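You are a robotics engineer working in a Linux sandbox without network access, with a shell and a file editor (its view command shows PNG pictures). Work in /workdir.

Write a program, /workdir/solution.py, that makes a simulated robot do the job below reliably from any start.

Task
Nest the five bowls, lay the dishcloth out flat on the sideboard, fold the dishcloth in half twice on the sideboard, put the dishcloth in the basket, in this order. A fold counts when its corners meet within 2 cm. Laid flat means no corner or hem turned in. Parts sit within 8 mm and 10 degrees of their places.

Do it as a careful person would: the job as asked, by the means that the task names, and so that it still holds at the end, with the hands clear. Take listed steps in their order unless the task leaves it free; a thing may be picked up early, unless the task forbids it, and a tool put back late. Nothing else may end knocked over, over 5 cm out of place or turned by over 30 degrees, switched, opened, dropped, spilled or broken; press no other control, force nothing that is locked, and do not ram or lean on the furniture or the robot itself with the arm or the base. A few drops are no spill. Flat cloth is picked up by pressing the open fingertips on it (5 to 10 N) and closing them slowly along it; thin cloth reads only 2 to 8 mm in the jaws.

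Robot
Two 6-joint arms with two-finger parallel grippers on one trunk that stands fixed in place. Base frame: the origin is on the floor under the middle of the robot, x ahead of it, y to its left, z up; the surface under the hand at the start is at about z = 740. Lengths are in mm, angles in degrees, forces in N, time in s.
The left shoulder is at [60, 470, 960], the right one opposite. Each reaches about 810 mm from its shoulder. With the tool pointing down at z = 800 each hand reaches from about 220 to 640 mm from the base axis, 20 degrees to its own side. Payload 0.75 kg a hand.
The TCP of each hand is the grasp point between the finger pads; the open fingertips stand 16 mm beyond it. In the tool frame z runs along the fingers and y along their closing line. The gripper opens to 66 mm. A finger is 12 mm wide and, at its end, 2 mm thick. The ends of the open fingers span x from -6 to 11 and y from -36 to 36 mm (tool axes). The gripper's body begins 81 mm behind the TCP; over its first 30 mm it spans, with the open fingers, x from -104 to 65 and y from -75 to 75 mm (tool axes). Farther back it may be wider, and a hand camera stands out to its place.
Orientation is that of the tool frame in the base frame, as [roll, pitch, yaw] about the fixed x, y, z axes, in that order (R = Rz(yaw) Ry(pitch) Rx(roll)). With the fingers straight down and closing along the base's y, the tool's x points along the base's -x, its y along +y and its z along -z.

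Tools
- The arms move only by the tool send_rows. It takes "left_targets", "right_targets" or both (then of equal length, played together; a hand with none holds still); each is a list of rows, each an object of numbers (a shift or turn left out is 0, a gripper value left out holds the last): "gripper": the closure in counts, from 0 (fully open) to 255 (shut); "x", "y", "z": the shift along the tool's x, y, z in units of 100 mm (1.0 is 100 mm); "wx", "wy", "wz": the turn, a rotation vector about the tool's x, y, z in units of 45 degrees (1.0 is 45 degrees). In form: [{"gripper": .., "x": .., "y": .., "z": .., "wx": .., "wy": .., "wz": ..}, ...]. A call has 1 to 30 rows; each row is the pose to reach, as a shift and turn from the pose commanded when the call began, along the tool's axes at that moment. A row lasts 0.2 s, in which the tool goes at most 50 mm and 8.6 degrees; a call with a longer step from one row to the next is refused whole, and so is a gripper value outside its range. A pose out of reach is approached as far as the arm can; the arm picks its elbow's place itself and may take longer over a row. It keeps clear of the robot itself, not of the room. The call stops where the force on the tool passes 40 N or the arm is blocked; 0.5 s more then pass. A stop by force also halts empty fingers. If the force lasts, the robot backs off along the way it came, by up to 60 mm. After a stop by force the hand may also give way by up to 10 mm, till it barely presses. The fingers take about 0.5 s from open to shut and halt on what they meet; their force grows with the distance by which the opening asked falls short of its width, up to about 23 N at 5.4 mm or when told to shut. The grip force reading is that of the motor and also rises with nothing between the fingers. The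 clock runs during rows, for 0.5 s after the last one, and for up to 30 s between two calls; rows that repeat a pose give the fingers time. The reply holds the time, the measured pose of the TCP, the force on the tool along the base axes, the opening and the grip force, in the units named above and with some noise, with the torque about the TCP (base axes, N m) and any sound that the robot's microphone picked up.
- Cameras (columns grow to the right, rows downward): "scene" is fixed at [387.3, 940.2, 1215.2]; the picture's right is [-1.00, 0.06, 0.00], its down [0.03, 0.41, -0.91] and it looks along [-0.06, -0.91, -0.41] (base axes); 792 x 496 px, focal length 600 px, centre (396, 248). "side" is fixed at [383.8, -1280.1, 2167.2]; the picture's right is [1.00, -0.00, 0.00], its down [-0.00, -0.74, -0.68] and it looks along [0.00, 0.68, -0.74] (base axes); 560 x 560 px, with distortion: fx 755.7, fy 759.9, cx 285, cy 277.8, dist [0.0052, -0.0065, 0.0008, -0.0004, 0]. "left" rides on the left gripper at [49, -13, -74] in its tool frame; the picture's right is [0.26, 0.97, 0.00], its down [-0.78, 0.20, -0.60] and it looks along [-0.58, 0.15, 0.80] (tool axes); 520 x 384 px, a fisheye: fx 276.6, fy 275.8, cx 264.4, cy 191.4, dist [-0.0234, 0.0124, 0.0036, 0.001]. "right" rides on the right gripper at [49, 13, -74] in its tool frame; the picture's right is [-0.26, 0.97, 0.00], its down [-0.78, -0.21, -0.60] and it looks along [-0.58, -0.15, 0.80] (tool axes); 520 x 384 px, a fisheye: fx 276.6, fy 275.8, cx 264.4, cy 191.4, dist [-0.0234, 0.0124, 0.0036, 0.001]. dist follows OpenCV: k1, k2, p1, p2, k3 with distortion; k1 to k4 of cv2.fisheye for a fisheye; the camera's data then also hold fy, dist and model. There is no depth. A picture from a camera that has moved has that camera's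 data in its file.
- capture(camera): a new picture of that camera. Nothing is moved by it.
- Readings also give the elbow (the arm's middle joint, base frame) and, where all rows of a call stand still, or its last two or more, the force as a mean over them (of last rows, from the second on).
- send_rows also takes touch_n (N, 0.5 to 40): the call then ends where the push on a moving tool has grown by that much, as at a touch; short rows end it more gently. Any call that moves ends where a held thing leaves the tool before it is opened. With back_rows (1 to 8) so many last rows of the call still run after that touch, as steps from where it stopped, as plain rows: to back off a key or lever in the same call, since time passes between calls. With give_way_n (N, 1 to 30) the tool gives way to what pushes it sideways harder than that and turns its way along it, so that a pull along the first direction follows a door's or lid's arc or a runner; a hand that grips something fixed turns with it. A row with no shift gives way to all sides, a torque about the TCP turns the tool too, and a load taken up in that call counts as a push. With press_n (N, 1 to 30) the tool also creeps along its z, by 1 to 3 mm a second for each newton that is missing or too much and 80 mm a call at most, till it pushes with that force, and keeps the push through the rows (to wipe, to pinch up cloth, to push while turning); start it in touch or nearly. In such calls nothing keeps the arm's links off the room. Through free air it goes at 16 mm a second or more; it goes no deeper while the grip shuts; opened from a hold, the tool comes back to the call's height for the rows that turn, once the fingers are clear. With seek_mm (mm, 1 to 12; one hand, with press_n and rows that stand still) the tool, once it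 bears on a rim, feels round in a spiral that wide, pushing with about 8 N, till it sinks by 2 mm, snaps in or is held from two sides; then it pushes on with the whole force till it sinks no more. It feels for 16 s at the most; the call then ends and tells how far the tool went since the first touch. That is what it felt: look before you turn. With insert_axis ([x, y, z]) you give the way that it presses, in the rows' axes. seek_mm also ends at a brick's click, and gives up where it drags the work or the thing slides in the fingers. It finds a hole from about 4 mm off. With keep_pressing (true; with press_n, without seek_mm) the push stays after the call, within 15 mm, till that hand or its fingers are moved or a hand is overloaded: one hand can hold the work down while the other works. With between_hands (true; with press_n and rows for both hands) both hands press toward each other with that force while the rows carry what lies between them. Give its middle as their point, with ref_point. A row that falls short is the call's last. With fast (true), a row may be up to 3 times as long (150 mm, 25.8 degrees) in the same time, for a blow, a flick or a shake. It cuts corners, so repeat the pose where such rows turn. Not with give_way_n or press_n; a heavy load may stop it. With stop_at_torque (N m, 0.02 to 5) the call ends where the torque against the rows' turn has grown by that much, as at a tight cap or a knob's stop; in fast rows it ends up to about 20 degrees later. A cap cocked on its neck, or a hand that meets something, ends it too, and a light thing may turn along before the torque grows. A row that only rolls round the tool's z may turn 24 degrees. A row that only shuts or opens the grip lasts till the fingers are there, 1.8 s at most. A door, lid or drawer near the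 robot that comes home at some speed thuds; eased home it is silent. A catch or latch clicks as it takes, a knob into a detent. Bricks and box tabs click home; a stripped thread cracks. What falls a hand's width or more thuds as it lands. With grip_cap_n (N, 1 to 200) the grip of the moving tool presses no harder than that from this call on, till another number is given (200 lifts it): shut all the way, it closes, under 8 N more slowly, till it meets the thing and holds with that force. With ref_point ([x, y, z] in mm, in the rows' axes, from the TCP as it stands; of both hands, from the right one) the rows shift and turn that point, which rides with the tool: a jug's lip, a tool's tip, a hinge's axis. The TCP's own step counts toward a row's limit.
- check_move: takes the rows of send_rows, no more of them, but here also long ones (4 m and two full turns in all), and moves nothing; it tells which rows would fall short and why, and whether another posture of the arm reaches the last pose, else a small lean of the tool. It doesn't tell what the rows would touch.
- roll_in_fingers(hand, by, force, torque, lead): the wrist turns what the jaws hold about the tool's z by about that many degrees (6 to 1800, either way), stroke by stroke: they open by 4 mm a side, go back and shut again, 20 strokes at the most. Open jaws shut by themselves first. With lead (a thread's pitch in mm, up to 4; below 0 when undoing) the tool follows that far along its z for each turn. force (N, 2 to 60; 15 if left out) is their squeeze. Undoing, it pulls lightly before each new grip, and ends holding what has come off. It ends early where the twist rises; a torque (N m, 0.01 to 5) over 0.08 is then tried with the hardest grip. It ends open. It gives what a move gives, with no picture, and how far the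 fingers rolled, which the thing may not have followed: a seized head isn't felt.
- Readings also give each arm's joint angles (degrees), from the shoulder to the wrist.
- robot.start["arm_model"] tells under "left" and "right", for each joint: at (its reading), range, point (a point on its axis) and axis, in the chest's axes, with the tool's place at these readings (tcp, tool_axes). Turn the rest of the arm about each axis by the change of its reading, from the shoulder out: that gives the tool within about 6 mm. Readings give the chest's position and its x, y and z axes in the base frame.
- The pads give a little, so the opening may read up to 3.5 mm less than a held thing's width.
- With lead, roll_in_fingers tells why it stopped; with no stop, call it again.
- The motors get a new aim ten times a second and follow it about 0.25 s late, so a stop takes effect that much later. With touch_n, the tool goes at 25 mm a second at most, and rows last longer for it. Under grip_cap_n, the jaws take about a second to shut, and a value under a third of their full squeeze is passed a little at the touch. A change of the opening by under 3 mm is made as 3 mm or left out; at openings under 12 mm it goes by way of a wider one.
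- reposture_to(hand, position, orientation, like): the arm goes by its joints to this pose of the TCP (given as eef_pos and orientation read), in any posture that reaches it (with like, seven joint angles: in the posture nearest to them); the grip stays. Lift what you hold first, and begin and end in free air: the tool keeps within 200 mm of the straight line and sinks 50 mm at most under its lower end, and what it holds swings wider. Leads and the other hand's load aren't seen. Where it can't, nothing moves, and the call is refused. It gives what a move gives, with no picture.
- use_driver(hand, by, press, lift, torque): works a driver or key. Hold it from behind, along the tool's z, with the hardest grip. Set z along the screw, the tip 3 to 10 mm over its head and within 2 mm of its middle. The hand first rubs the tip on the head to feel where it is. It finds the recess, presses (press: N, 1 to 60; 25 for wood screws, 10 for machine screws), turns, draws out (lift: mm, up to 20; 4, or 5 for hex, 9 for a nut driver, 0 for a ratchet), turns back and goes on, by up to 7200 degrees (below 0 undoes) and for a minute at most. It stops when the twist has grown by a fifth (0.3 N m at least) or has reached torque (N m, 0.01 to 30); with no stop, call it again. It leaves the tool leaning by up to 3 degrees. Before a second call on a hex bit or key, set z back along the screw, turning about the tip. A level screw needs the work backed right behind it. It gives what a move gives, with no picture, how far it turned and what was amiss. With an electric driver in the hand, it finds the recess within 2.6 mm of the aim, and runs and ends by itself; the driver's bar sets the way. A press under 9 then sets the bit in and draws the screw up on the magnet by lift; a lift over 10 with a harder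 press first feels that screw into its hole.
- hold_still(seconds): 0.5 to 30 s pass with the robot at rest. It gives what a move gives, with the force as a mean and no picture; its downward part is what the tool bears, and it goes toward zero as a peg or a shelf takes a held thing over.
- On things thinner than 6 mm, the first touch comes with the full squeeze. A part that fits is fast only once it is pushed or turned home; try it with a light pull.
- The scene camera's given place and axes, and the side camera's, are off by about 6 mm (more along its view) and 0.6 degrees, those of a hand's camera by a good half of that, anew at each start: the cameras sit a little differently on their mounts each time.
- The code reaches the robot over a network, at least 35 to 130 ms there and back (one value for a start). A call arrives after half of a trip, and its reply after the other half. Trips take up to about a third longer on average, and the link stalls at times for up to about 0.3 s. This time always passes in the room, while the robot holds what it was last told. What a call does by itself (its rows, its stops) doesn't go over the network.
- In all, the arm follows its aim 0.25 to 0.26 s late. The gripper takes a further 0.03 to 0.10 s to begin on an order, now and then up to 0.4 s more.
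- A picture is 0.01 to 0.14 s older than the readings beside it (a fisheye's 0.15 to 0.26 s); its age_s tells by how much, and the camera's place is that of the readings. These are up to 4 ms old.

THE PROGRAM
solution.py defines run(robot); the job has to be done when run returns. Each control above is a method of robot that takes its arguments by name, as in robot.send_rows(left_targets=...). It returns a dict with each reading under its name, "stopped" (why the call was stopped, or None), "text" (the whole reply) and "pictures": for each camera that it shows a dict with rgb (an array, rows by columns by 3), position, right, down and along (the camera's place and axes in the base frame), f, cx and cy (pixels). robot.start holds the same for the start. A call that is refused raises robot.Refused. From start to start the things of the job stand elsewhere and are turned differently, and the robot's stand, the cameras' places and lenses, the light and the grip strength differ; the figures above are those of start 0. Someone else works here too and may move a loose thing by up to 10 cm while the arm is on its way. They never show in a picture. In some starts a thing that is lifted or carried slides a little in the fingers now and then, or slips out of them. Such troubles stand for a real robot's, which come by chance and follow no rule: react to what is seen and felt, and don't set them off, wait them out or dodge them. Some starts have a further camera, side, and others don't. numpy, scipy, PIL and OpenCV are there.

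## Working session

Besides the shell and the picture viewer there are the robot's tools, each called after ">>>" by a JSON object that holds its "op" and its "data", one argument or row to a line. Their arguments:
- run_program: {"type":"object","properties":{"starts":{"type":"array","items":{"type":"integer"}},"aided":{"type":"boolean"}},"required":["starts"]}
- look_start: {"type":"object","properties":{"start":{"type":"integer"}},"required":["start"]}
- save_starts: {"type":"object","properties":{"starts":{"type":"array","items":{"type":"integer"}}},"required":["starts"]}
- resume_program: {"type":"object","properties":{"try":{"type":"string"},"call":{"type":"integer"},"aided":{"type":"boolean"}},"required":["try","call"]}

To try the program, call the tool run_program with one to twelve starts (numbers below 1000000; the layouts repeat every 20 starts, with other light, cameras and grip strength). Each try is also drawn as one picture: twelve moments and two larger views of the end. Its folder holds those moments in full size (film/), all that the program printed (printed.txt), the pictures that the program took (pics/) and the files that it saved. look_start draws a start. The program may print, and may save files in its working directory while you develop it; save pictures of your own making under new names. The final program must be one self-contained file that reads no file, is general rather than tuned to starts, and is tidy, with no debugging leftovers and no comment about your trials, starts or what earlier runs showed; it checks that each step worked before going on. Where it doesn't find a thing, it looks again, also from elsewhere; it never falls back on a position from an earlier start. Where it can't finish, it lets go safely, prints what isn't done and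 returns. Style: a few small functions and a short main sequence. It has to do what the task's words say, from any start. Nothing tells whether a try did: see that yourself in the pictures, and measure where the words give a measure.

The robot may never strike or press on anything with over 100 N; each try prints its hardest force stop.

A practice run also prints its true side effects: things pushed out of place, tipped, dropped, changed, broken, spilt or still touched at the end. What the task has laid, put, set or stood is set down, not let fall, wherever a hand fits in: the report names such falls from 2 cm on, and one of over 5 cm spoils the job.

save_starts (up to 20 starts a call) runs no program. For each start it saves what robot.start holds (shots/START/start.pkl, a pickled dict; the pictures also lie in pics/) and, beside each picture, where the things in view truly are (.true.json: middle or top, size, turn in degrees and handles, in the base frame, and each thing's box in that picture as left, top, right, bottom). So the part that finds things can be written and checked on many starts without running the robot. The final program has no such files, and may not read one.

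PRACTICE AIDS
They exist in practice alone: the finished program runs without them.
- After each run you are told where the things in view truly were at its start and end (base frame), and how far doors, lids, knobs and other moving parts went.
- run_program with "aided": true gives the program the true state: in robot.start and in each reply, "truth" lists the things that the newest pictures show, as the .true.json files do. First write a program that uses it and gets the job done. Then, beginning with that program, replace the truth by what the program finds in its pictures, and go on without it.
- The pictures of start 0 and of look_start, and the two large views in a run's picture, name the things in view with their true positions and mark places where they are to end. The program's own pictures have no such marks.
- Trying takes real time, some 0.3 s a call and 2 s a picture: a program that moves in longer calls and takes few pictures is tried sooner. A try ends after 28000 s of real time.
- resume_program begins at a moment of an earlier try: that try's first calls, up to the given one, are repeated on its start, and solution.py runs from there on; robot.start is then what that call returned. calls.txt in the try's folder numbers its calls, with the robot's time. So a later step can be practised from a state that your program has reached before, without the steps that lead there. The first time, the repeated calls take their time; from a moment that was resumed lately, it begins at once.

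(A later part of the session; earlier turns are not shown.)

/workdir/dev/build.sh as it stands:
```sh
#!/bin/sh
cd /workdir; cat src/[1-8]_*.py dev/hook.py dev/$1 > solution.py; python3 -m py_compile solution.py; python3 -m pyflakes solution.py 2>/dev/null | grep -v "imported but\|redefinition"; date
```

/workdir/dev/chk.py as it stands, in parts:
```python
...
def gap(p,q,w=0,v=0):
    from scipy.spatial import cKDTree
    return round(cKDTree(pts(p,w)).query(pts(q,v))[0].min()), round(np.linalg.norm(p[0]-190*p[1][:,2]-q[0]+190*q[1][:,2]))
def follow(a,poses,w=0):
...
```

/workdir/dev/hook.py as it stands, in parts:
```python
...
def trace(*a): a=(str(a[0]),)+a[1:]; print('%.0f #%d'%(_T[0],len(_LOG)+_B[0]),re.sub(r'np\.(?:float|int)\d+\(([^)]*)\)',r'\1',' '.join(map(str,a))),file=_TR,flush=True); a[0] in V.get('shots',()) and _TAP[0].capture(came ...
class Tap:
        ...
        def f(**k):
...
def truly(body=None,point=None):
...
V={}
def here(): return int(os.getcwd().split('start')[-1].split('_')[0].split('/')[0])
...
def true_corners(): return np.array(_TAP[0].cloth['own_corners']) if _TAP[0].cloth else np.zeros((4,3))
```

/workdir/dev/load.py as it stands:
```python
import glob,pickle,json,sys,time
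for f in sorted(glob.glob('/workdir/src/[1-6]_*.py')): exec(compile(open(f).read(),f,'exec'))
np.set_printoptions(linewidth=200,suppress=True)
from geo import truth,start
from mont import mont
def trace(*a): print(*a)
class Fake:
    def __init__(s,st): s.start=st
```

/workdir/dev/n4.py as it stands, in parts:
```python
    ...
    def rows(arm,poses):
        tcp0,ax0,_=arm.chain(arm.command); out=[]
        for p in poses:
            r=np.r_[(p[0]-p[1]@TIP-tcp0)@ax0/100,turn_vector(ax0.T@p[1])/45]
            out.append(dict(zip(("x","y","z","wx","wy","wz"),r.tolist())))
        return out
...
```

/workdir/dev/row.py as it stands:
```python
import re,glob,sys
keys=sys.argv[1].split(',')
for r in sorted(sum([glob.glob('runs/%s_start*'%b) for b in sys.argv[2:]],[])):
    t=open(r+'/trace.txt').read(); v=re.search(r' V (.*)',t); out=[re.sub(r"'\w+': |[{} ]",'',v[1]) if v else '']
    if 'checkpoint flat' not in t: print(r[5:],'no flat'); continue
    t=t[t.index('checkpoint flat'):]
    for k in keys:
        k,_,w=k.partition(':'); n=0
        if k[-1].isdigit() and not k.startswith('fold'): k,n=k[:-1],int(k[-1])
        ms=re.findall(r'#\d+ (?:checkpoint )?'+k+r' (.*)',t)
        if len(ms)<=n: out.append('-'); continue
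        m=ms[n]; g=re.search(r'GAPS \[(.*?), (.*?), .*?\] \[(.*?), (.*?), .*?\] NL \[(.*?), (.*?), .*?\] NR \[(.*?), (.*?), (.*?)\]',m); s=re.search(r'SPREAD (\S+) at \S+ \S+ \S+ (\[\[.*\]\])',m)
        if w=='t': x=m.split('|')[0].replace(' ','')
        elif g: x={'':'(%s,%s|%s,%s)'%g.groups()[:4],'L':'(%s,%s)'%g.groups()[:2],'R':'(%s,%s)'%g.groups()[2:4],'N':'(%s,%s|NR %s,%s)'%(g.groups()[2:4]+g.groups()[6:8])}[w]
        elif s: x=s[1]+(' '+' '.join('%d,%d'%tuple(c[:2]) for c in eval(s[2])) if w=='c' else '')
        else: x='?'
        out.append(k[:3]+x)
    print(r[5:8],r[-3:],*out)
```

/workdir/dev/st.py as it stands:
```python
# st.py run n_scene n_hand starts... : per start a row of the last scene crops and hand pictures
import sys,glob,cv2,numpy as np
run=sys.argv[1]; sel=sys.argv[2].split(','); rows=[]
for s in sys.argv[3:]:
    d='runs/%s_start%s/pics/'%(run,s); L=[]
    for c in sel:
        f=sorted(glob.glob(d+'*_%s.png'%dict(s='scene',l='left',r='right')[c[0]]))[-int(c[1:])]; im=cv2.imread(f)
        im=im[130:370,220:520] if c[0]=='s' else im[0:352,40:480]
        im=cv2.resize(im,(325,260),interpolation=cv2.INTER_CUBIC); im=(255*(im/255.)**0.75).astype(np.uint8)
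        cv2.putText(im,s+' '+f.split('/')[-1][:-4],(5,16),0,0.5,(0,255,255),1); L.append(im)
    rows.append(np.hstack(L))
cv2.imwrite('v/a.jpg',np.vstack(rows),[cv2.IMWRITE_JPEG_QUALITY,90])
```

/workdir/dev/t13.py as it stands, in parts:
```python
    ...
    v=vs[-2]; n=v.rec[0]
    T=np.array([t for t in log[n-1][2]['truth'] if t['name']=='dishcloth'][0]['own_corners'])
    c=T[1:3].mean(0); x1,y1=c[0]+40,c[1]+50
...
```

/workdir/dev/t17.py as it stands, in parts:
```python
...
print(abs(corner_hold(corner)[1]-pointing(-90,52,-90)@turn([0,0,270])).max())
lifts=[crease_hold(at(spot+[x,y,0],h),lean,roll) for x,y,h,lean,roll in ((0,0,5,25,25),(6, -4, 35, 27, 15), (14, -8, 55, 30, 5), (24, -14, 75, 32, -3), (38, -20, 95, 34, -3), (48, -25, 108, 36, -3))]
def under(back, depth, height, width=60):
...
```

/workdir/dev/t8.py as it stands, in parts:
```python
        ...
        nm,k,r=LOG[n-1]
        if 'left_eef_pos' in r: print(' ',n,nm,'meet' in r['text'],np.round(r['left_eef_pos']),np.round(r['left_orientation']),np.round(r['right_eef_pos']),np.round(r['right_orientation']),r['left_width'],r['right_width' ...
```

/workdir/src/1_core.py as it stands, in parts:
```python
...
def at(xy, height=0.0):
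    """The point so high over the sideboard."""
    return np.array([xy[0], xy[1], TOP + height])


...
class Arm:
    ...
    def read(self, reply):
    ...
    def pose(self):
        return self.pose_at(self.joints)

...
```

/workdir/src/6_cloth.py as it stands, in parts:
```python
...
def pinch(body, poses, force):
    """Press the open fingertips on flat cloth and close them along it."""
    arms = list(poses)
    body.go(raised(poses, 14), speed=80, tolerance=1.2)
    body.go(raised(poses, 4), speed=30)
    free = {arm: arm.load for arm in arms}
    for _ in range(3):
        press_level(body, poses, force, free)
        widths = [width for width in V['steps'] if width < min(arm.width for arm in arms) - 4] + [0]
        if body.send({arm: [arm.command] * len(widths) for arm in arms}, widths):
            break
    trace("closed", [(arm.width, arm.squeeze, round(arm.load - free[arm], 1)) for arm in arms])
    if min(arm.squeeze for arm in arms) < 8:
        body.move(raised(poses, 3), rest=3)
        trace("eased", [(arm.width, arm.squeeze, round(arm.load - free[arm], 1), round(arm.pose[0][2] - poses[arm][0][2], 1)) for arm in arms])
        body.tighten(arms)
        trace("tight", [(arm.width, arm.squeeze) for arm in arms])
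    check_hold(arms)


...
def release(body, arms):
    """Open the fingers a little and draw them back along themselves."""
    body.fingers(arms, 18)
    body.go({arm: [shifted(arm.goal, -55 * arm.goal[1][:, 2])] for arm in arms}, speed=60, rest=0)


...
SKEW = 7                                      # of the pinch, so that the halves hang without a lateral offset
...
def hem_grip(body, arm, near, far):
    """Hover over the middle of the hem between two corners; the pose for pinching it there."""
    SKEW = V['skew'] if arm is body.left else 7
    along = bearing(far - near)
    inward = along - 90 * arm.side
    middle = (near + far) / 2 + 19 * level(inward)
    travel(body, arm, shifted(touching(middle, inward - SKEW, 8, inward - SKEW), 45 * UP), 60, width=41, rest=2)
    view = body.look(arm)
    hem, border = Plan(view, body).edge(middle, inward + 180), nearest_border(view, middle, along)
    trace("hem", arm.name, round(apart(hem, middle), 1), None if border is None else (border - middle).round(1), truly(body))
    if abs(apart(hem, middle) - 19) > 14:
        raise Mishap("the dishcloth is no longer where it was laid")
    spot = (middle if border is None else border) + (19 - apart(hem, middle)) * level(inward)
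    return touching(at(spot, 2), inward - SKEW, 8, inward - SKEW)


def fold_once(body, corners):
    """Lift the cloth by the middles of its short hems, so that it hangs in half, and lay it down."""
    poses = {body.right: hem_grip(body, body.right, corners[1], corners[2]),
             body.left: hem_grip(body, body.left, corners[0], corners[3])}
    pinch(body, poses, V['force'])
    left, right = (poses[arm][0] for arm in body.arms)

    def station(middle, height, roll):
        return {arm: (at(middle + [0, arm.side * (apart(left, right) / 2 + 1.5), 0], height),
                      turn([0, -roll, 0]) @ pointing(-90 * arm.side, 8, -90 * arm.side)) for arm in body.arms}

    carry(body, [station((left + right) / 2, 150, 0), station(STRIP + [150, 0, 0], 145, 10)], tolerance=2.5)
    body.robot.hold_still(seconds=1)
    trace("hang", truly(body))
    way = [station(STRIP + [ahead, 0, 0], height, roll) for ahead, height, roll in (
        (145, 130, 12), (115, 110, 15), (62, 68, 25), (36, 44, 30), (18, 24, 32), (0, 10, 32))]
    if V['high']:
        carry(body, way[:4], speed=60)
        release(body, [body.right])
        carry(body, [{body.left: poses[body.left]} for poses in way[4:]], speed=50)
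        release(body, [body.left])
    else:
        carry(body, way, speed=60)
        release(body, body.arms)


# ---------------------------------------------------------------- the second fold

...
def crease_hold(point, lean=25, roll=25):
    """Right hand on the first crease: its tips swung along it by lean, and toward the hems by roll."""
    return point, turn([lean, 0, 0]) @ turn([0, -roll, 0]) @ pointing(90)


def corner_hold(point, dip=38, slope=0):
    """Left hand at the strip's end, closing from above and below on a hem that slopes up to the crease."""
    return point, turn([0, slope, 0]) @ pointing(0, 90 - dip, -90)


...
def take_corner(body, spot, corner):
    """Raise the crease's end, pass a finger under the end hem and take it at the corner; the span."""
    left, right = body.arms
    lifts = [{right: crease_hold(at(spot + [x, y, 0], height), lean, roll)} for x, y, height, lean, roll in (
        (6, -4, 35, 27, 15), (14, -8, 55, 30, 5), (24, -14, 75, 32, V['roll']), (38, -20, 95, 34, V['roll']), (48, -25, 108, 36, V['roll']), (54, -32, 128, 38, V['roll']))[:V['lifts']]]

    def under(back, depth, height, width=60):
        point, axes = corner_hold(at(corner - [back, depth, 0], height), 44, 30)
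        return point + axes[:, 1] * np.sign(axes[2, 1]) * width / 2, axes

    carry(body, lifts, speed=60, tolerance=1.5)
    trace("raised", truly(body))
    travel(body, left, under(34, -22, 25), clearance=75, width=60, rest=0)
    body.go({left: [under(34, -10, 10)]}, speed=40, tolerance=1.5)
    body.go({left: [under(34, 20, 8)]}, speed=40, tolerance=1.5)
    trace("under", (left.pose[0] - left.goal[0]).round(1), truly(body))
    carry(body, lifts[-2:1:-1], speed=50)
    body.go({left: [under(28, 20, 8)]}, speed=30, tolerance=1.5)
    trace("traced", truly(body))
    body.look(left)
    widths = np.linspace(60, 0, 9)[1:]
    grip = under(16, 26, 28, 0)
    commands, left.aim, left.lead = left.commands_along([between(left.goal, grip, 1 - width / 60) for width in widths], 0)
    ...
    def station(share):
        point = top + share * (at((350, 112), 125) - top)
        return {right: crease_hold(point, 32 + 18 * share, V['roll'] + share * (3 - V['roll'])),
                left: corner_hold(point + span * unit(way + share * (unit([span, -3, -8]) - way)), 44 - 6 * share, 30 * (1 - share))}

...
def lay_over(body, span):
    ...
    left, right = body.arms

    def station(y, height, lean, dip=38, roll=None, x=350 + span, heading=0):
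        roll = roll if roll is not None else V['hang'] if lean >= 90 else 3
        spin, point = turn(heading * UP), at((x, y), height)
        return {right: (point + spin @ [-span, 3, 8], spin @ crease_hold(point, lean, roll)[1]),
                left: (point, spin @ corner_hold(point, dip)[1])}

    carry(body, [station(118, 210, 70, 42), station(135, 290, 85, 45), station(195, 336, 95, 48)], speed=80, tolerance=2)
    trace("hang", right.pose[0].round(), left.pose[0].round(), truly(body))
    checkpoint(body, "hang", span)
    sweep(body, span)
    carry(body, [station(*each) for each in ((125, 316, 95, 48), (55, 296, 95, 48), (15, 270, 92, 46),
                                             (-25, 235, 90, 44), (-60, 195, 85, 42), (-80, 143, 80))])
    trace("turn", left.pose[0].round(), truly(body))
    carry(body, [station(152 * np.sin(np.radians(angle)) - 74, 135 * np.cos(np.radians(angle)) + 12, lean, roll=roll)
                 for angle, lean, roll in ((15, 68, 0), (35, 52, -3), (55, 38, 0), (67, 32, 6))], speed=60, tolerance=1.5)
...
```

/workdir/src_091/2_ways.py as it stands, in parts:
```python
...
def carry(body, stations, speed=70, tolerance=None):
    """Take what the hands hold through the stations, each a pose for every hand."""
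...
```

```bash
cd /workdir; ls runs | grep -E "^09[56]" | tr '\n' ' '; ls runs/095_start124 runs/095_start124/pics | head -80 | tr '\n' ' '; sed -n '/the second fold/,/putting it in/p' src_091/6_cloth.py
```

```text
095_start120 095_start121 095_start123 095_start124 095_start125 095_start126 095_start127 095_start128 095_start129 095_start130 095_start131 095_start134 096_start120 096_start121 096_start122 096_start123 096_start124 096_start125 096_start126 096_start127 096_start128 096_start129 096_start130 096_start131 runs/095_start124: calls.txt cmd.pkl crease.pkl film film.png flat.pkl fold1.pkl fold2.pkl hang.pkl log.pkl pics printed.txt slid.pkl solution.py trace.txt  runs/095_start124/pics: 000_left.json 000_left.png 000_right.json 000_right.png 000_scene.json 000_scene.png 000_side.json 000_side.png 005_right.json 005_right.png 007_right.json 007_right.png 010_right.json 010_right.png 012_right.json 012_right.png 014_right.json 014_right.png 017_right.json 017_right.png 019_right.json 019_right.png 022_right.json 022_right.png 026_left.json 026_left.png 028_left.json 028_left.png 031_left.json 031_left.png 033_left.json 033_left.png 036_left.json 036_left.png 038_left.json 038_left.png 041_left.json 041_left.png 043_left.json 043_left.png 050_left.json 050_left.png 062_right.json 062_right.png 071_left.json 071_left.png 075_left.json 075_left.png 086_left.json 086_left.png 088_left.json 088_left.png 091_left.json 091_left.png 095_left.json 095_left.png 106_right.json 106_right.png 115_left.json 115_left.png 119_left.json 119_left.png # ---------------------------------------------------------------- the second fold

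ASIDE = at((400, 330), 170), pointing()       # where the left hand waits
INSET = np.array([15.0, 19.0, 0.0])           # from the left fingertips to the corner that they hold


def crease_hold(point, lean=25, roll=25):
    """Right hand on the first crease: its tips swung along it by lean, and toward the hems by roll."""
    return point, turn([lean, 0, 0]) @ turn([0, -roll, 0]) @ pointing(90)


def corner_hold(point, dip=38, roll=90):
    """Left hand at the strip's end, closing sideways at roll 0 and from above and below at roll 90."""
    return point, pointing(-90, 90 - dip, -90) @ turn([0, 0, 180 + roll])


def raise_end(body):
    """Take the strip by the left end of its crease and raise that, so that the corners stand out."""
    left, right = body.arms
    middle = check_fold(find_cloth(body), (BREADTH / 2, LENGTH))[0]
    plan = Plan(overlook(body, left, middle + [-35, LENGTH / 2 - 10, 0], 200), body)
    end = plan.edge(middle + [-20, LENGTH / 2 - 50, 0], 90)
    spot = at(Plan(plan.view, body, 14).edge(end - [0, 18, 0], 180) + [12, 0, 0], 5)
    trace("crease", end.round(1), spot.round(1), truly(body))
    travel(body, left, ASIDE, rest=0)
    scoop(body, right, crease_hold(spot))
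    carry(body, [{right: crease_hold(at(spot + [x, y, 0], height), lean, roll)} for x, y, height, lean, roll in (
        (5, -2, 30, 28, 15), (25, -12, 90, 38, 0), (45, -35, 150, 50, -3), (50, -55, 190, 60, 0),
        (50, -68, 188, 60, 0))], speed=60, tolerance=1.5)


def raised_corner(body):
    """The corners that stand out from the raised end, where two lines of sight to them cross."""
    arm, top = body.left, body.right.pose[0]
    weights, moments = np.zeros((3, 3)), np.zeros(3)
    for offset, dip in (((-10, 75, -25), 58), ((-10, 115, -75), 38)):
        travel(body, arm, corner_hold(top + offset, dip, 0), clearance=150 * (dip > 50), width=OPEN, rest=2)
        plan = Plan(body.look(arm), body, 0, red=0.11)
        if len(plan.points) < 1000:
            raise Mishap("the raised end of the dishcloth was not seen")
        sight = unit(plan.corner(90) - plan.view.eye)
        across = np.eye(3) - np.outer(sight, sight)
        weights, moments = weights + across, moments + across @ plan.view.eye
    corner = np.linalg.solve(weights, moments)
    trace("hanging", (corner - top).round(1), round(np.linalg.norm(corner - top)), (true_corners()[[0, 3]] - corner).round(1).tolist())
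    if abs(np.linalg.norm(corner - top) - 125) > 25:
        raise Mishap("the corners of the dishcloth do not stand out")
    return corner


def take_corner(body):
    """Take the raised corners by their faces and spread the end level between the hands; its span."""
    left, right = body.arms
    top, corner = right.pose[0], raised_corner(body)
    axes = corner_hold(corner, roll=0)[1]
    grip = corner + axes @ [INSET[0], 0, INSET[1]] + [3, 0, 0]
    body.go({left: [(grip - 30 * axes[:, 2], axes)]}, speed=60, rest=0)
    body.go({left: [(grip, axes)]}, speed=40, tolerance=1.5)
    shut_slowly(body, [left])
    trace("in", left.width, (left.pose[0] - grip).round(1), ((true_corners()[[0, 3]] - left.pose[0]) @ -axes[:, [0, 2]]).round(1).tolist(), truly(body))
    check_hold([left])
    span = np.linalg.norm(grip - top)

    def station(roll):
        point = top + roll * np.array([-0.5, 0.3, 0.5])
        way = np.cos(np.radians(roll)) * unit(grip - top) + np.sin(np.radians(roll)) * level(0)
        return {right: crease_hold(point, 60 + roll / 9, roll / 9), left: corner_hold(point + span * way, roll=roll)}

    carry(body, [station(roll) for roll in (20, 40, 60, 75, 90)], speed=60)
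    trace("spread", round(span), truly(body))
    return span


def base_corner(body):
    """Corner and heading of the half that lies on the sideboard, as the left hand sees them under it."""
    plan = Plan(body.look(body.left), body)
    corner = plan.corner(45)
    near = plan.points[np.linalg.norm(plan.points - corner[:2], axis=1) < 65]
    return corner, (cv2.minAreaRect(near.astype(np.float32))[2] + 45) % 90 - 45


def lay_over(body, span):
    """Hang the strip, lay its lower half down and bring the held end back over it; the quarter's middle."""
    left, right = body.arms

    def station(y, height, lean, dip=38, roll=5, x=350 + span, heading=0):
        spin, point = turn(heading * UP), at((x, y), height)
        return {right: (point + spin @ [-span, 3, 8], spin @ crease_hold(point, lean, roll)[1]),
                left: (point, spin @ corner_hold(point, dip)[1])}

    carry(body, [station(130, 290, 85, 45), station(195, 336, 95, 48)][V['full']:], speed=80, tolerance=2)
    trace("hang", right.pose[0].round(), left.pose[0].round(), truly(body))
    checkpoint(body, "hang", span)
    carry(body, [station(*each) for each in ((125, 316, 95, 48), (55, 296, 95, 48), (15, 270, 92, 46),
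                                             (-25, 235, 90, 44), (-60, 195, 85, 42), (-80, 143, 80))])
    trace("turn", left.pose[0].round(), truly(body))
    carry(body, [station(152 * np.sin(np.radians(angle)) - 74, 135 * np.cos(np.radians(angle)) + 12, lean, roll=roll)
                 for angle, lean, roll in ((15, 68, 0), (35, 52, -3), (55, 38, 0), (67, 32, 6))], speed=60, tolerance=1.5)
    base, heading = base_corner(body)
    trace("hover", base.round(), round(heading), (true_corners()[[1, 2]] - base)[:, :2].round().tolist(), truly(body))
    x, y, _ = base - turn(heading * UP) @ INSET
    carry(body, [station(y - 2, 35, 26, 38, 12, x, heading)], speed=50, tolerance=1.5)
    carry(body, [station(y, 14, 25, 38, 15, x, heading)], speed=40, tolerance=1.5)
    trace("low", left.pose[0].round(), truly(body))
    release(body, [right])
    trace("rfree", truly(body))
    pin = at(base - (48, 55, 0), 7), pointing(0, 35, 80)
    travel(body, right, shifted(pin, [0, -15, 45]), clearance=60, width=OPEN, rest=2)
    body.look(right)
    body.go({right: [shifted(pin, 14 * UP)]}, speed=60, width=3, rest=2, tolerance=2)
    body.go({right: [pin]}, speed=30, press=3, rest=2)
    trace("pinned", (right.pose[0] - pin[0]).round(), truly(body))
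    body.go({left: [shifted(left.goal, 3 * UP)]}, width=10, rest=3)
    body.go({left: [shifted(left.goal, [0, back, up]) for back, up in ((22, 2), (40, 20), (50, 70))]}, speed=40)
    trace("out", truly(body))
    body.go({right: [shifted(pin, 60 * UP)]}, speed=50)
    travel(body, left, ASIDE, rest=0)
    return at(base - [BREADTH / 4, LENGTH / 4, 0])


# ---------------------------------------------------------------- putting it in the basket
```

```bash
cd /workdir; python3 dev/row.py fold1,in:L,spread:L,hang1,turn:N,hover,out:c 095 2>&1 | cut -c1-260; python3 dev/row.py fold1,in:L,spread:L,hang1,turn:N,hover,out:c 089 090 094 2>&1 | cut -c1-260; ls runs/095_start124/pics/*scene.png
```

```text
095 120 0,9 fol(0,0|1,2) in(-3,-3) spr(-5,-3) han(-6,-4|15,-28) tur(30,-16|NR 455,107) hov82.1 out37.7 -4,10 -10,-2 20,-18 -6,8
095 121 1,9 fol(0,-1|9,2) in(-1,-2) spr(-2,-3) han(-2,-4|13,-16) tur(25,-16|NR 448,116) hov83.3 out33.0 -3,10 -10,0 16,-16 -4,6
095 123 1,7 fol(-1,-4|5,0) in(-2,-5) spr(-3,-5) han(-3,-5|9,-18) tur(17,-4|NR 453,111) hov84.0 out22.9 6,7 -16,-2 4,-6 6,2
095 124 0,9 fol(2,-3|1,3) in(-3,-5) spr(-5,-4) han(-5,-5|10,-22) tur(17,-9|NR 453,115) hov85.8 out24.7 3,10 -12,-3 9,-14 1,7
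095 125 1,9 fol(0,0|6,4) in(-1,-3) spr(-3,-2) han(-3,-3|15,-22) tur(39,-20|NR 426,111) hov86.3 out45.7 0,6 -26,5 16,-13 10,2
095 126 0,7 fol(0,-2|2,0) in(-2,-5) spr(-3,-5) han(-4,-6|6,-10) tur(9,-5|NR 458,111) hov81.9 out16.4 1,8 -6,-3 3,-8 2,3
095 127 1,7 fol(0,-3|4,2) in(-2,-5) spr(-3,-5) han(-4,-5|6,-21) tur(14,-9|NR 438,114) hov85.2 out18.7 6,5 -12,3 2,-6 6,-1
095 128 0,9 fol(4,-1|2,1) in(3,-2) spr(2,-3) han(1,-3|29,-29) tur(63,-34|NR 423,112) hov(1,-2|63,-32) out72.0 3,3 -39,12 26,-19 9,3
095 129 1,9 fol(-1,-3|5,2) in(-3,-4) spr(-6,-4) han(-6,-4|9,-15) tur(19,-8|NR 459,113) hov85.6 out23.0 -2,9 -8,-2 11,-10 -2,4
095 130 0,7 fol(7,-4|1,-2) in(-1,-2) spr(-1,-3) han(0,-4|13,-25) tur(29,-17|NR 432,121) hov82.6 out34.0 2,-1 -18,9 12,-7 3,-2
095 131 1,7 fol(0,-2|0,0) in(1,13) spr(-10,15) han(-10,11|2,-13) tur(6,-2|NR 488,113) hov(-10,15|6,-2) out37.9 -11,-3 8,-5 14,-7 -11,15
095 134 0,7 fol(0,-2|2,1) in(-5,-4) spr(-7,-3) han(-7,-3|17,-34) tur(44,-30|NR 448,111) hov82.8 out54.4 4,6 -28,12 18,-17 8,-1
Traceback (most recent call last):
  File "/workdir/dev/row.py", line 14, in <module>
    elif g: x={'':'(%s,%s|%s,%s)'%g.groups()[:4],'L':'(%s,%s)'%g.groups()[:2],'R':'(%s,%s)'%g.groups()[2:4],'N':'(%s,%s|NR %s,%s)'%(g.groups()[2:4]+g.groups()[6:8])}[w]
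              ~~~~~~~~~~~~~~~~~~~~~~~~~~~~~~~~~~~~~~~~~~~~~~~~~~~~~~~~~~~~~~~~~~~~~~~~~~~~~~~~~~~~~~~~~~~~~~~~~~~~~~~~~~~~~~~~~~~~~~~~~~~~~~~~~~~~~~~~~~~~~~~~~~~~~~~^^^
KeyError: 'c'
runs/095_start124/pics/000_scene.png
runs/095_start124/pics/288_scene.png
runs/095_start124/pics/304_scene.png
runs/095_start124/pics/335_scene.png
runs/095_start124/pics/347_scene.png
```

```bash
cd /workdir; cat > dev/hv.py <<'E'
# hv.py run label:cam[:nth] ... -- starts : picture taken nearest after/before a trace label
import sys,glob,re,cv2,numpy as np
a=sys.argv[1:]; i=a.index('--'); run=a[0]; rows=[]
for s in a[i+1:]:
    d='runs/%s_start%s/'%(run,s); t=open(d+'trace.txt').read(); t=t[t.index('checkpoint flat'):] if 'checkpoint flat' in t else t; L=[]
    for sel in a[1:i]:
        p=sel.split(':'); cam=dict(s='scene',l='left',r='right',d='side')[p[1][0]]
        m=re.findall(r'#(\d+) (?:checkpoint )?'+p[0]+' ',t); n=int(p[2]) if len(p)>2 else 0
        if len(m)<=n: L.append(np.zeros((300,375,3),np.uint8)); continue
        c=int(m[n]); fs=glob.glob(d+'pics/*_%s.png'%cam); f=min(fs,key=lambda f:abs(int(f.split('/')[-1][:3])-c-.3)); im=cv2.imread(f)
        im=im[(60 if p[1]=='sh' else 130):(340 if p[1]=='sh' else 370),(200 if p[1]=='sh' else 220):(550 if p[1]=='sh' else 520)] if cam=='scene' else im[0:352,40:480] if cam!='side' else im
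        im=cv2.resize(im,(375,300),interpolation=cv2.INTER_CUBIC); im=(255*(im/255.)**0.75).astype(np.uint8)
        cv2.putText(im,s+' '+p[0]+' '+f.split('/')[-1][:-4],(5,16),0,0.5,(0,255,255),1); L.append(im)
    rows.append(np.hstack(L))
cv2.imwrite('v/a.jpg',np.vstack(rows),[cv2.IMWRITE_JPEG_QUALITY,88])
E
python3 dev/hv.py 095 crease:s in:s hang:sh:1 hover:l -- 128 134 125 126
```

```text
(no output)
```

View /workdir/v/a.jpg

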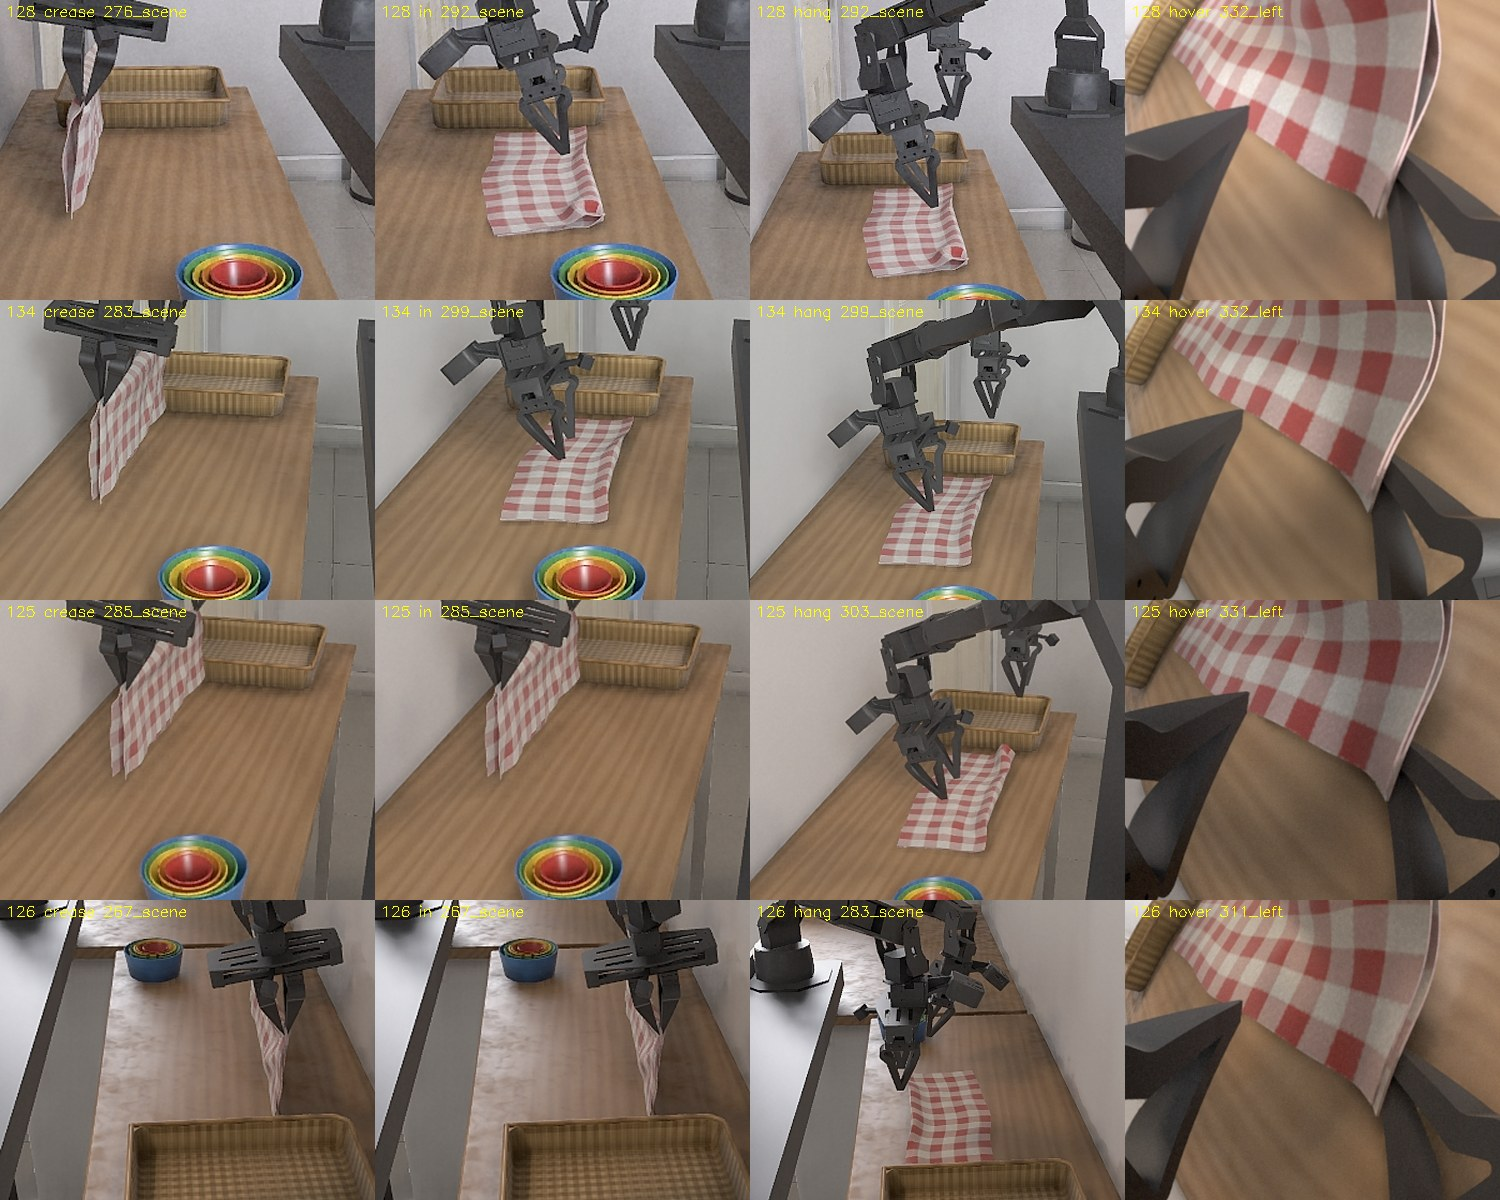

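```bash
cd /workdir; ls runs/095_start128/pics/*png | tail -14 | xargs -n1 basename | tr '\n' ' '; grep -E "crease|in |hang|hover" runs/095_start128/trace.txt | cut -c1-30; tail -3 runs/095_start128/calls.txt | cut -c1-100; sed -i 's/im\[130:370,220:520\] if/im[70:370,190:565] if/' dev/st.py;  python3 dev/st.py 095 s2,s1,l1,r3 128 134 125 126
```

```text
262_left.png 276_scene.png 287_right.png 291_left.png 292_scene.png 332_left.png 334_scene.png 335_left.png 343_scene.png 360_left.png 372_right.png 382_right.png 384_right.png 404_right.png 358 #238 hang | GAPS [4, 1, 9]
381 #253 crease [395.2 130.4 7
399 #266 checkpoint crease | G
430 #293 in 2.5 [-2.7 -0.7 -5.
441 #302 hang [ 350.  197. 108
441 #303 checkpoint hang | GAP
464 #320 hover [466.  84. 743.
361 531.1 s capture
362 532.3 s send_rows
363 533.9 s send_rows
```

View /workdir/v/a.jpg

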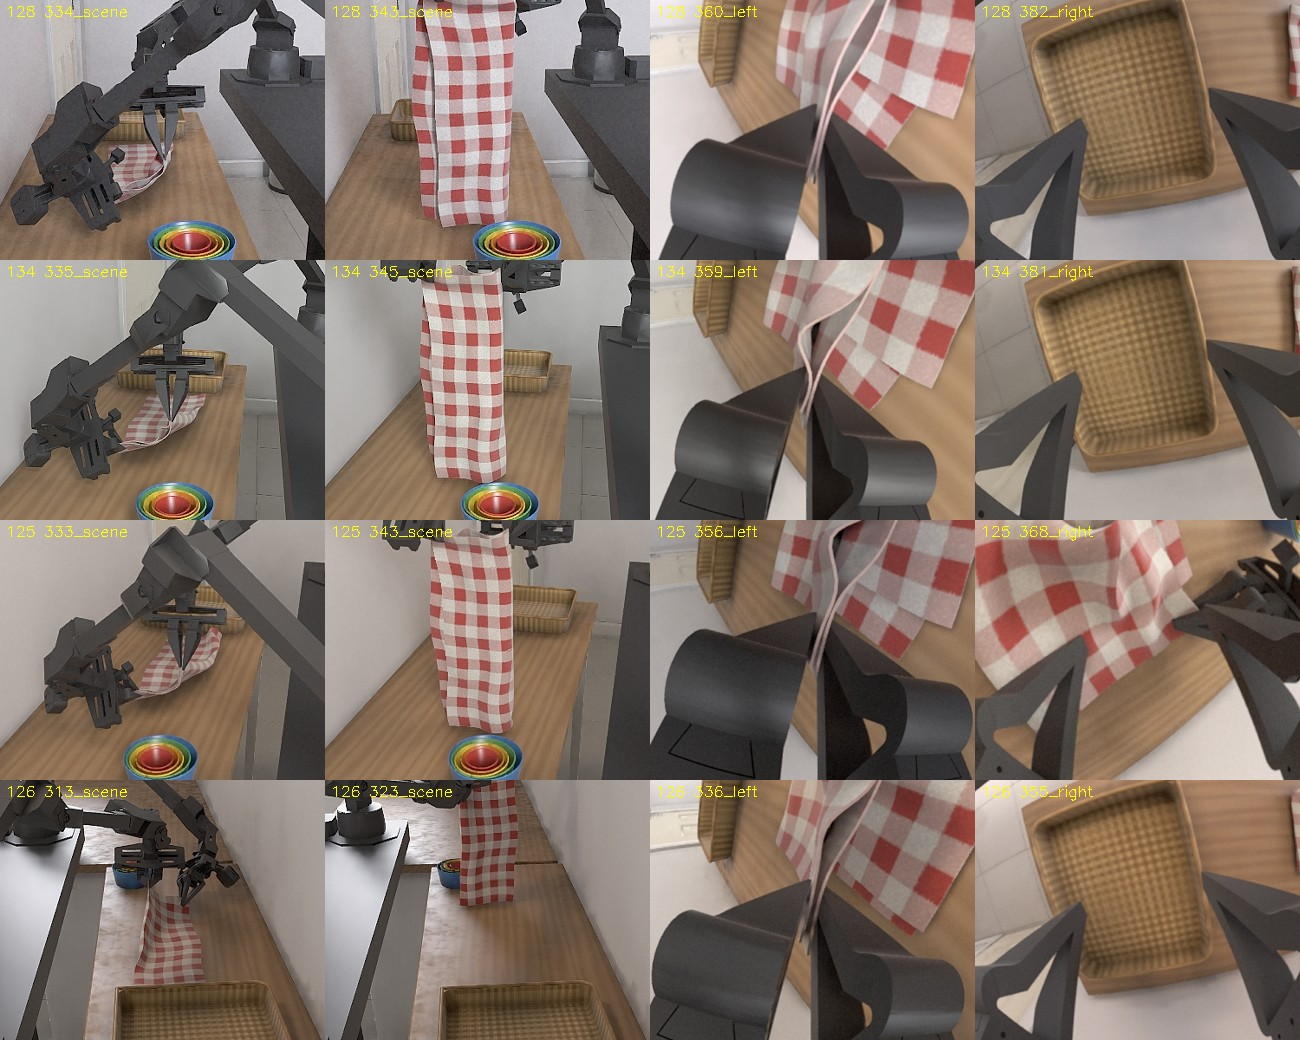

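```bash
cd /workdir; cat > dev/ev.py <<'E'
# ev.py run from to starts : tail gap per call
import sys,re,pickle,numpy as np
run,a,b=sys.argv[1:4]
for s in sys.argv[4:]:
    d='runs/%s_start%s/'%(run,s); t=open(d+'trace.txt').read(); t=t[t.index('checkpoint flat'):]
    i,j=[int(re.search(r'#(\d+) (?:checkpoint )?'+k+' ',t)[1]) for k in (a,b)]
    L=pickle.load(open(d+'log.pkl','rb'))[0]; out=[]; t0=L[i-1][2]['t']
    for n,k,r in L[i-1:j]:
        c=next((x for x in r.get('truth',[]) if x['name']=='dishcloth'),None)
        if c is None or n=='capture': continue
        T=np.array(c['own_corners']); g=T[2]-T[1]
        out.append('%.0fs h%d:%d,%d,%d/%d,%d'%(r['t']-t0,r['left_eef_pos'][2]-752,*g.round(),T[1][1],T[1][2]-740))
    print(s,' | '.join(out))
E
python3 dev/ev.py 095 spread turn 120 125 126 128 134; grep -h " sw " runs/096_start120/trace.txt | cut -c1-70 | head -30
```

```text
120 0s h131:1,3,1/-182,1 | 2s h227:1,2,1/-83,1 | 4s h309:1,2,1/38,1 | 5s h357:14,-38,5/210,3 | 6s h358:14,-30,6/196,3 | 7s h360:12,-30,8/183,4 | 8s h358:14,-30,9/178,2 | 9s h357:15,-23,7/177,1 | 10s h357:16,-27,9/176,1 | 11s h359:15,-28,8/180,3 | 13s h337:24,-31,0/167,1 | 15s h315:25,-27,0/124,1 | 16s h289:27,-22,0/117,1 | 18s h253:27,-19,-1/106,2 | 19s h212:30,-17,-2/106,3 | 20s h159:30,-16,-1/107,2
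125 0s h109:5,4,1/-174,1 | 2s h200:5,4,1/-79,1 | 4s h282:7,5,2/43,1 | 5s h329:16,-31,2/214,5 | 6s h330:16,-15,5/190,3 | 7s h332:15,-22,5/194,5 | 9s h312:21,-36,0/171,1 | 11s h291:26,-33,0/131,1 | 12s h265:31,-28,0/122,1 | 14s h230:37,-23,-1/111,2 | 15s h189:39,-21,-1/111,2 | 16s h133:39,-20,-1/111,2
126 0s h106:3,0,2/-174,1 | 2s h196:3,0,2/-76,1 | 4s h276:3,0,2/47,1 | 6s h324:10,-16,1/217,2 | 7s h325:9,-12,1/196,2 | 8s h327:6,-10,1/186,4 | 10s h308:11,-8,0/152,1 | 11s h287:10,-5,-2/122,3 | 13s h261:9,-5,-2/115,3 | 14s h225:9,-5,-2/111,3 | 16s h184:9,-5,-2/111,3 | 17s h131:9,-5,-2/111,3
128 0s h107:2,0,2/-179,1 | 2s h203:2,0,2/-79,1 | 4s h282:2,0,2/53,1 | 6s h331:30,-42,8/216,4 | 7s h332:29,-29,10/196,3 | 9s h310:40,-41,0/175,1 | 11s h290:49,-49,0/135,1 | 12s h264:55,-41,0/124,1 | 14s h229:55,-41,0/117,1 | 15s h186:62,-34,0/112,1 | 17s h133:63,-34,0/112,1
134 0s h122:2,2,1/-180,1 | 2s h219:2,1,1/-81,1 | 4s h303:2,2,1/47,1 | 6s h349:21,-42,7/216,4 | 7s h349:20,-29,10/184,3 | 8s h350:17,-34,10/186,4 | 10s h329:27,-56,0/168,1 | 12s h308:37,-40,0/128,1 | 13s h280:38,-34,-1/113,2 | 15s h245:42,-31,0/111,1 | 16s h205:43,-31,0/111,1 | 18s h152:44,-30,0/111,1
412 #301 sw {} [5, -25, 1] [-3, -5, -2] [22, -10, -329]
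414 #303 sw {dz:-15} [-2, -14, -1] [-3, -6, -1] [55, -2, -326]
417 #305 sw {} [6, -26, 1] [-2, -6, -1] [21, -10, -330]
420 #307 sw {dz:28} [8, -16, 1] [-2, -5, -2] [-25, -7, -329]
423 #309 sw {} [6, -24, 1] [-2, -5, -1] [3, -8, -331]
426 #311 sw {ds:-10} [8, -27, 2] [-2, -5, -2] [10, -9, -331]
428 #313 sw {} [5, -26, 1] [-2, -5, -1] [22, -10, -330]
431 #315 sw {ds:4} [4, -23, 1] [-2, -6, -1] [19, -10, -330]
434 #317 sw {} [7, -23, 1] [-2, -6, -1] [4, -8, -330]
436 #319 sw {lean:80} [8, -28, 2] [-3, -6, -1] [7, -12, -331]
440 #321 sw {lean:112} [2, -19, 1] [-3, -6, -2] [5, -5, -330]
443 #323 sw {} [5, -25, 1] [-3, -6, -1] [20, -10, -330]
446 #325 sw {roll:-18} [7, -19, 1] [-3, -5, -1] [7, -11, -330]
449 #327 sw {roll:13} [5, -24, 0] [-3, -6, -1] [14, -10, -330]
452 #329 sw {} [6, -22, 0] [-3, -6, -1] [2, -7, -330]
455 #331 sw {dip:30} [8, -23, 1] [-3, -5, 1] [2, -12, -329]
458 #333 sw {dip:70} [5, -23, 0] [-2, -5, -4] [5, -7, -330]
461 #335 sw {} [7, -24, 1] [-3, -6, -1] [1, -8, -330]
464 #337 sw {slope:20} [7, -21, 1] [-4, -6, 0] [5, -23, -326]
468 #339 sw {slope:-15} [10, -23, 2] [-4, -6, -2] [11, -10, -328]
471 #341 sw {} [7, -25, 1] [-3, -7, -1] [9, -10, -330]
474 #343 sw {yaw:15} [8, -22, 0] [0, -6, -2] [6, -7, -331]
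477 #345 sw {yaw:-20} [7, -26, 1] [-5, -4, -2] [6, -13, -329]
480 #347 sw {} [8, -23, 1] [-2, -6, -2] [2, -9, -330]
```

```bash
cd /workdir; cp -r src src_096; python3 - <<'E'
p='src/6_cloth.py'; s=open(p).read()
s=s.replace("for width in V['steps'] if","for width in (33, 25, 16, 8) if")
s=s.replace("    SKEW = V['skew'] if arm is body.left else 7\n","")
s=s.replace("pinch(body, poses, V['force'])","pinch(body, poses, 8)")
a=s.index("    if V['high']:"); b=s.index("# ---------------------------------------------------------------- the second fold")
s=s[:a]+"    carry(body, way, speed=60)\n    release(body, body.arms)\n\n\n"+s[b:]
s=s.replace("(24, -14, 75, 32, V['roll']), (38, -20, 95, 34, V['roll']), (48, -25, 108, 36, V['roll']), (54, -32, 128, 38, V['roll']))[:V['lifts']]]","(24, -14, 75, 32, -3), (38, -20, 95, 34, -3), (48, -25, 108, 36, -3))]")
s=s.replace("V['roll'] + share * (3 - V['roll'])","6 * share - 3")
s=s.replace("under(34, -22, 25)","under(V['entry'], -22, 25)").replace("under(34, -10, 10)","under(V['entry'], -10, 10)").replace("under(34, 20, 8)","under(V['entry'], 20, 8)")
s=s.replace("dip=38, roll=None, x","dip=38, roll=3, x").replace("        roll = roll if roll is not None else V['hang'] if lean >= 90 else 3\n","")
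a=s.index("    carry(body, [station(118, 210"); b=s.index('    trace("turn"')
s=s[:a]+"    flip(body, station)\n"+s[b:]
open(p,'w').write(s)
E
cat > dev/n23.py <<'E'
def vary(robot):
    k=here()
    V.update(H=(320,312,304,294)[k%4],entry=48,shots=('mid','turn'),deep=20,low=4,lean=45,open=40,back=30)
    trace('V',dict(H=V['H']))
def flip(body,station):
    H=V['H']
    def note(n):
        T=true_corners(); trace(n,body.left.pose[0][1:].round()-[0,740],(T[2]-T[1]).round().astype(int).tolist(),(T[1]-[0,0,740]).round().astype(int).tolist(),truly())
    carry(body,[station(118,210,70,42),station(150,275,85,42),station(190,H-5,92,42),station(222,H,95,42)],speed=80,tolerance=2)
    note('top')
    for y in (180,140,100,65,30):
        carry(body,[station(y,H,95,42-4*(y<50))],speed=70); note('mid' if y==100 else 'way')
    carry(body,[station(*e) for e in ((0,280,92,38),(-30,240,90,38),(-60,195,85,38),(-80,143,80))])
E
cat dev/chk.py | head -40; cat dev/t19.py | head -30
```

```text
from load import *
import pickle
st=pickle.load(open('/workdir/runs/070_start115/fold1.pkl','rb')); arms={}
for dd in st['arms']:
    a=Arm.__new__(Arm); a.__dict__.update(dd); arms[a.name]=a
R,L=arms['right'],arms['left']
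def box(lo,hi,n=5): return np.stack(np.meshgrid(*[np.linspace(l,h,n) for l,h in zip(lo,hi)]),-1).reshape(-1,3)
def hull(w=0):
    P=[box((-37,-75,-105),(37,75,-65),7),box((-106,-24,-140),(0,24,-92)),box((37,-28,-100),(70,28,-60)),box((-35,-35,-230),(35,35,-105))]
    for s in np.linspace(0,61,8):
        h=6+s*0.42; t=2+s*0.33
        for sd in (-1,1): P.append(box((3.5-h,sd*w/2,16-s),(3.5+h,sd*(w/2+t),16-s),3))
    return np.vstack(P)
def pts(p,w=0): return p[0]+(hull(w)-TIP)@p[1].T
def gap(p,q,w=0,v=0):
    from scipy.spatial import cKDTree
    return round(cKDTree(pts(p,w)).query(pts(q,v))[0].min()), round(np.linalg.norm(p[0]-190*p[1][:,2]-q[0]+190*q[1][:,2]))
def follow(a,poses,w=0):
    j=a.posture(poses[0]); last=poses[0]
    for p in poses:
        worst=0
        for s in np.linspace(0,1,11)[1:]:
            k=a.joints_for(between(last,p,s),j)
            if k is None: print('unreachable',between(last,p,s)[0].round()); return
            worst=max(worst,abs(k-j).max()); j=k
        last=p; P=pts(p,w); B=P[np.linalg.norm(P-p[0],axis=1)>45]; m=(P[:,2]>845)&(P[:,2]<890)
        print(a.name[0],(p[0]-[0,0,TOP]).round(),j.round(),'step',round(worst),'low',round(B[:,2].min()-TOP),'x',round(P[:,0].min()),round(P[:,0].max()),'slab',round(P[m,0].min()) if m.any() else None)
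from chk import *
span=101
def st(dz=8,ds=0,lean=95,roll=3,dip=48,slope=0,yaw=0,dy=3):
    point=at((350+span,175),350); p,a=corner_hold(point,dip,slope)
    return crease_hold(point+[-span-ds,dy,dz],lean,roll),(p,turn(yaw*UP)@a)
base=st()
for k in (dict(),dict(dz=-15),dict(dz=30),dict(lean=80),dict(lean=112),dict(roll=-20),dict(roll=-40),dict(roll=13),dict(dip=30),dict(dip=70),dict(slope=20),dict(slope=-20),dict(yaw=20),dict(yaw=-20)):
    s=st(**k); j=[a.joints_for(p,a.posture(b) if a is L else np.array([59,41,65,128,33,-133.])) for a,p,b in zip((R,L),s,base)]
    print(k,*[None if x is None else x.round() for x in j],gap(*s))
```

```bash
cd /workdir; sh dev/build.sh n23.py; cat > dev/t20.py <<'E'
from chk import *
span=103
def station(y, height, lean, dip=38, roll=3, x=350 + span):
    point=at((x,y),height)
    return crease_hold(point+[-span,3,8],lean,roll),corner_hold(point,dip)
H=320
S=[station(*e) for e in ((112,125,50),(118,210,70,42),(150,275,85,42),(190,H-5,92,42),(222,H,95,42),(140,H,95,42),(65,H,95,42),(30,H,95,38),(0,280,92,38),(-30,240,90,38),(-60,195,85,38),(-80,143,80))]
follow(R,[s[0] for s in S]); follow(L,[s[1] for s in S]); print([gap(*s) for s in S])
E
cd dev; python3 t20.py
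```

```text
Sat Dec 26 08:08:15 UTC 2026
r [350. 115. 133.] [ 56.  40.  77.  56.  27. -78.] step 0 low 130 x 269 421 slab 316
r [350. 121. 218.] [  54.   34.   85.  100.   30. -117.] step 5 low 181 x 269 421 slab None
r [350. 153. 283.] [  55.   36.   79.  119.   36. -131.] step 2 low 223 x 269 421 slab None
r [350. 193. 323.] [  58.   41.   66.  122.   34. -129.] step 1 low 252 x 269 421 slab None
r [350. 225. 328.] [  59.   48.   54.  122.   32. -127.] step 1 low 252 x 269 421 slab None
r [350. 143. 328.] [  54.   33.   81.  131.   43. -139.] step 3 low 252 x 269 421 slab None
r [350.  68. 328.] [  49.   23.   99.  130.   51. -142.] step 2 low 252 x 269 421 slab None
r [350.  33. 328.] [  45.   19.  105.  129.   55. -143.] step 1 low 252 x 269 421 slab None
r [350.   3. 288.] [  42.   20.  112.  127.   59. -147.] step 1 low 217 x 269 421 slab None
r [350. -27. 248.] [  39.   21.  118.  126.   64. -151.] step 1 low 182 x 269 421 slab None
r [350. -57. 203.] [  35.   23.  122.  122.   65. -155.] step 0 low 143 x 269 421 slab 316
r [350. -77. 151.] [  33.   28.  124.  120.   65. -160.] step 1 low 98 x 269 421 slab 269
l [453. 112. 125.] [ 25.  31.  98.  72.  49. -21.] step 0 low 116 x 386 562 slab 386
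l [453. 118. 210.] [25. 22. 92. 57. 55. -1.] step 2 low 208 x 386 562 slab None
l [453. 150. 275.] [21. 15. 89. 53. 64.  5.] step 1 low 273 x 386 562 slab None
l [453. 190. 315.] [16. 11. 87. 51. 71.  7.] step 1 low 313 x 386 562 slab None
l [453. 222. 320.] [12. 10. 88. 51. 75.  4.] step 0 low 318 x 386 562 slab None
l [453. 140. 320.] [22. 15. 81. 50. 68. 13.] step 1 low 318 x 386 562 slab None
l [453.  65. 320.] [31. 22. 71. 47. 65. 22.] step 1 low 318 x 386 562 slab None
l [453.  30. 320.] [33. 25. 68. 50. 61. 22.] step 0 low 311 x 386 562 slab None
l [453.   0. 280.] [36. 30. 68. 51. 56. 20.] step 1 low 271 x 386 562 slab None
l [453. -30. 240.] [39. 35. 66. 53. 51. 19.] step 1 low 231 x 386 562 slab None
l [453. -60. 195.] [41. 42. 62. 54. 47. 17.] step 1 low 186 x 386 562 slab None
l [453. -80. 143.] [43. 49. 60. 57. 44. 14.] step 1 low 134 x 386 562 slab 420
[(56, 313), (71, 340), (73, 361), (73, 369), (74, 372), (74, 372), (74, 372), (74, 376), (74, 373), (74, 371), (73, 366), (73, 360)]
```

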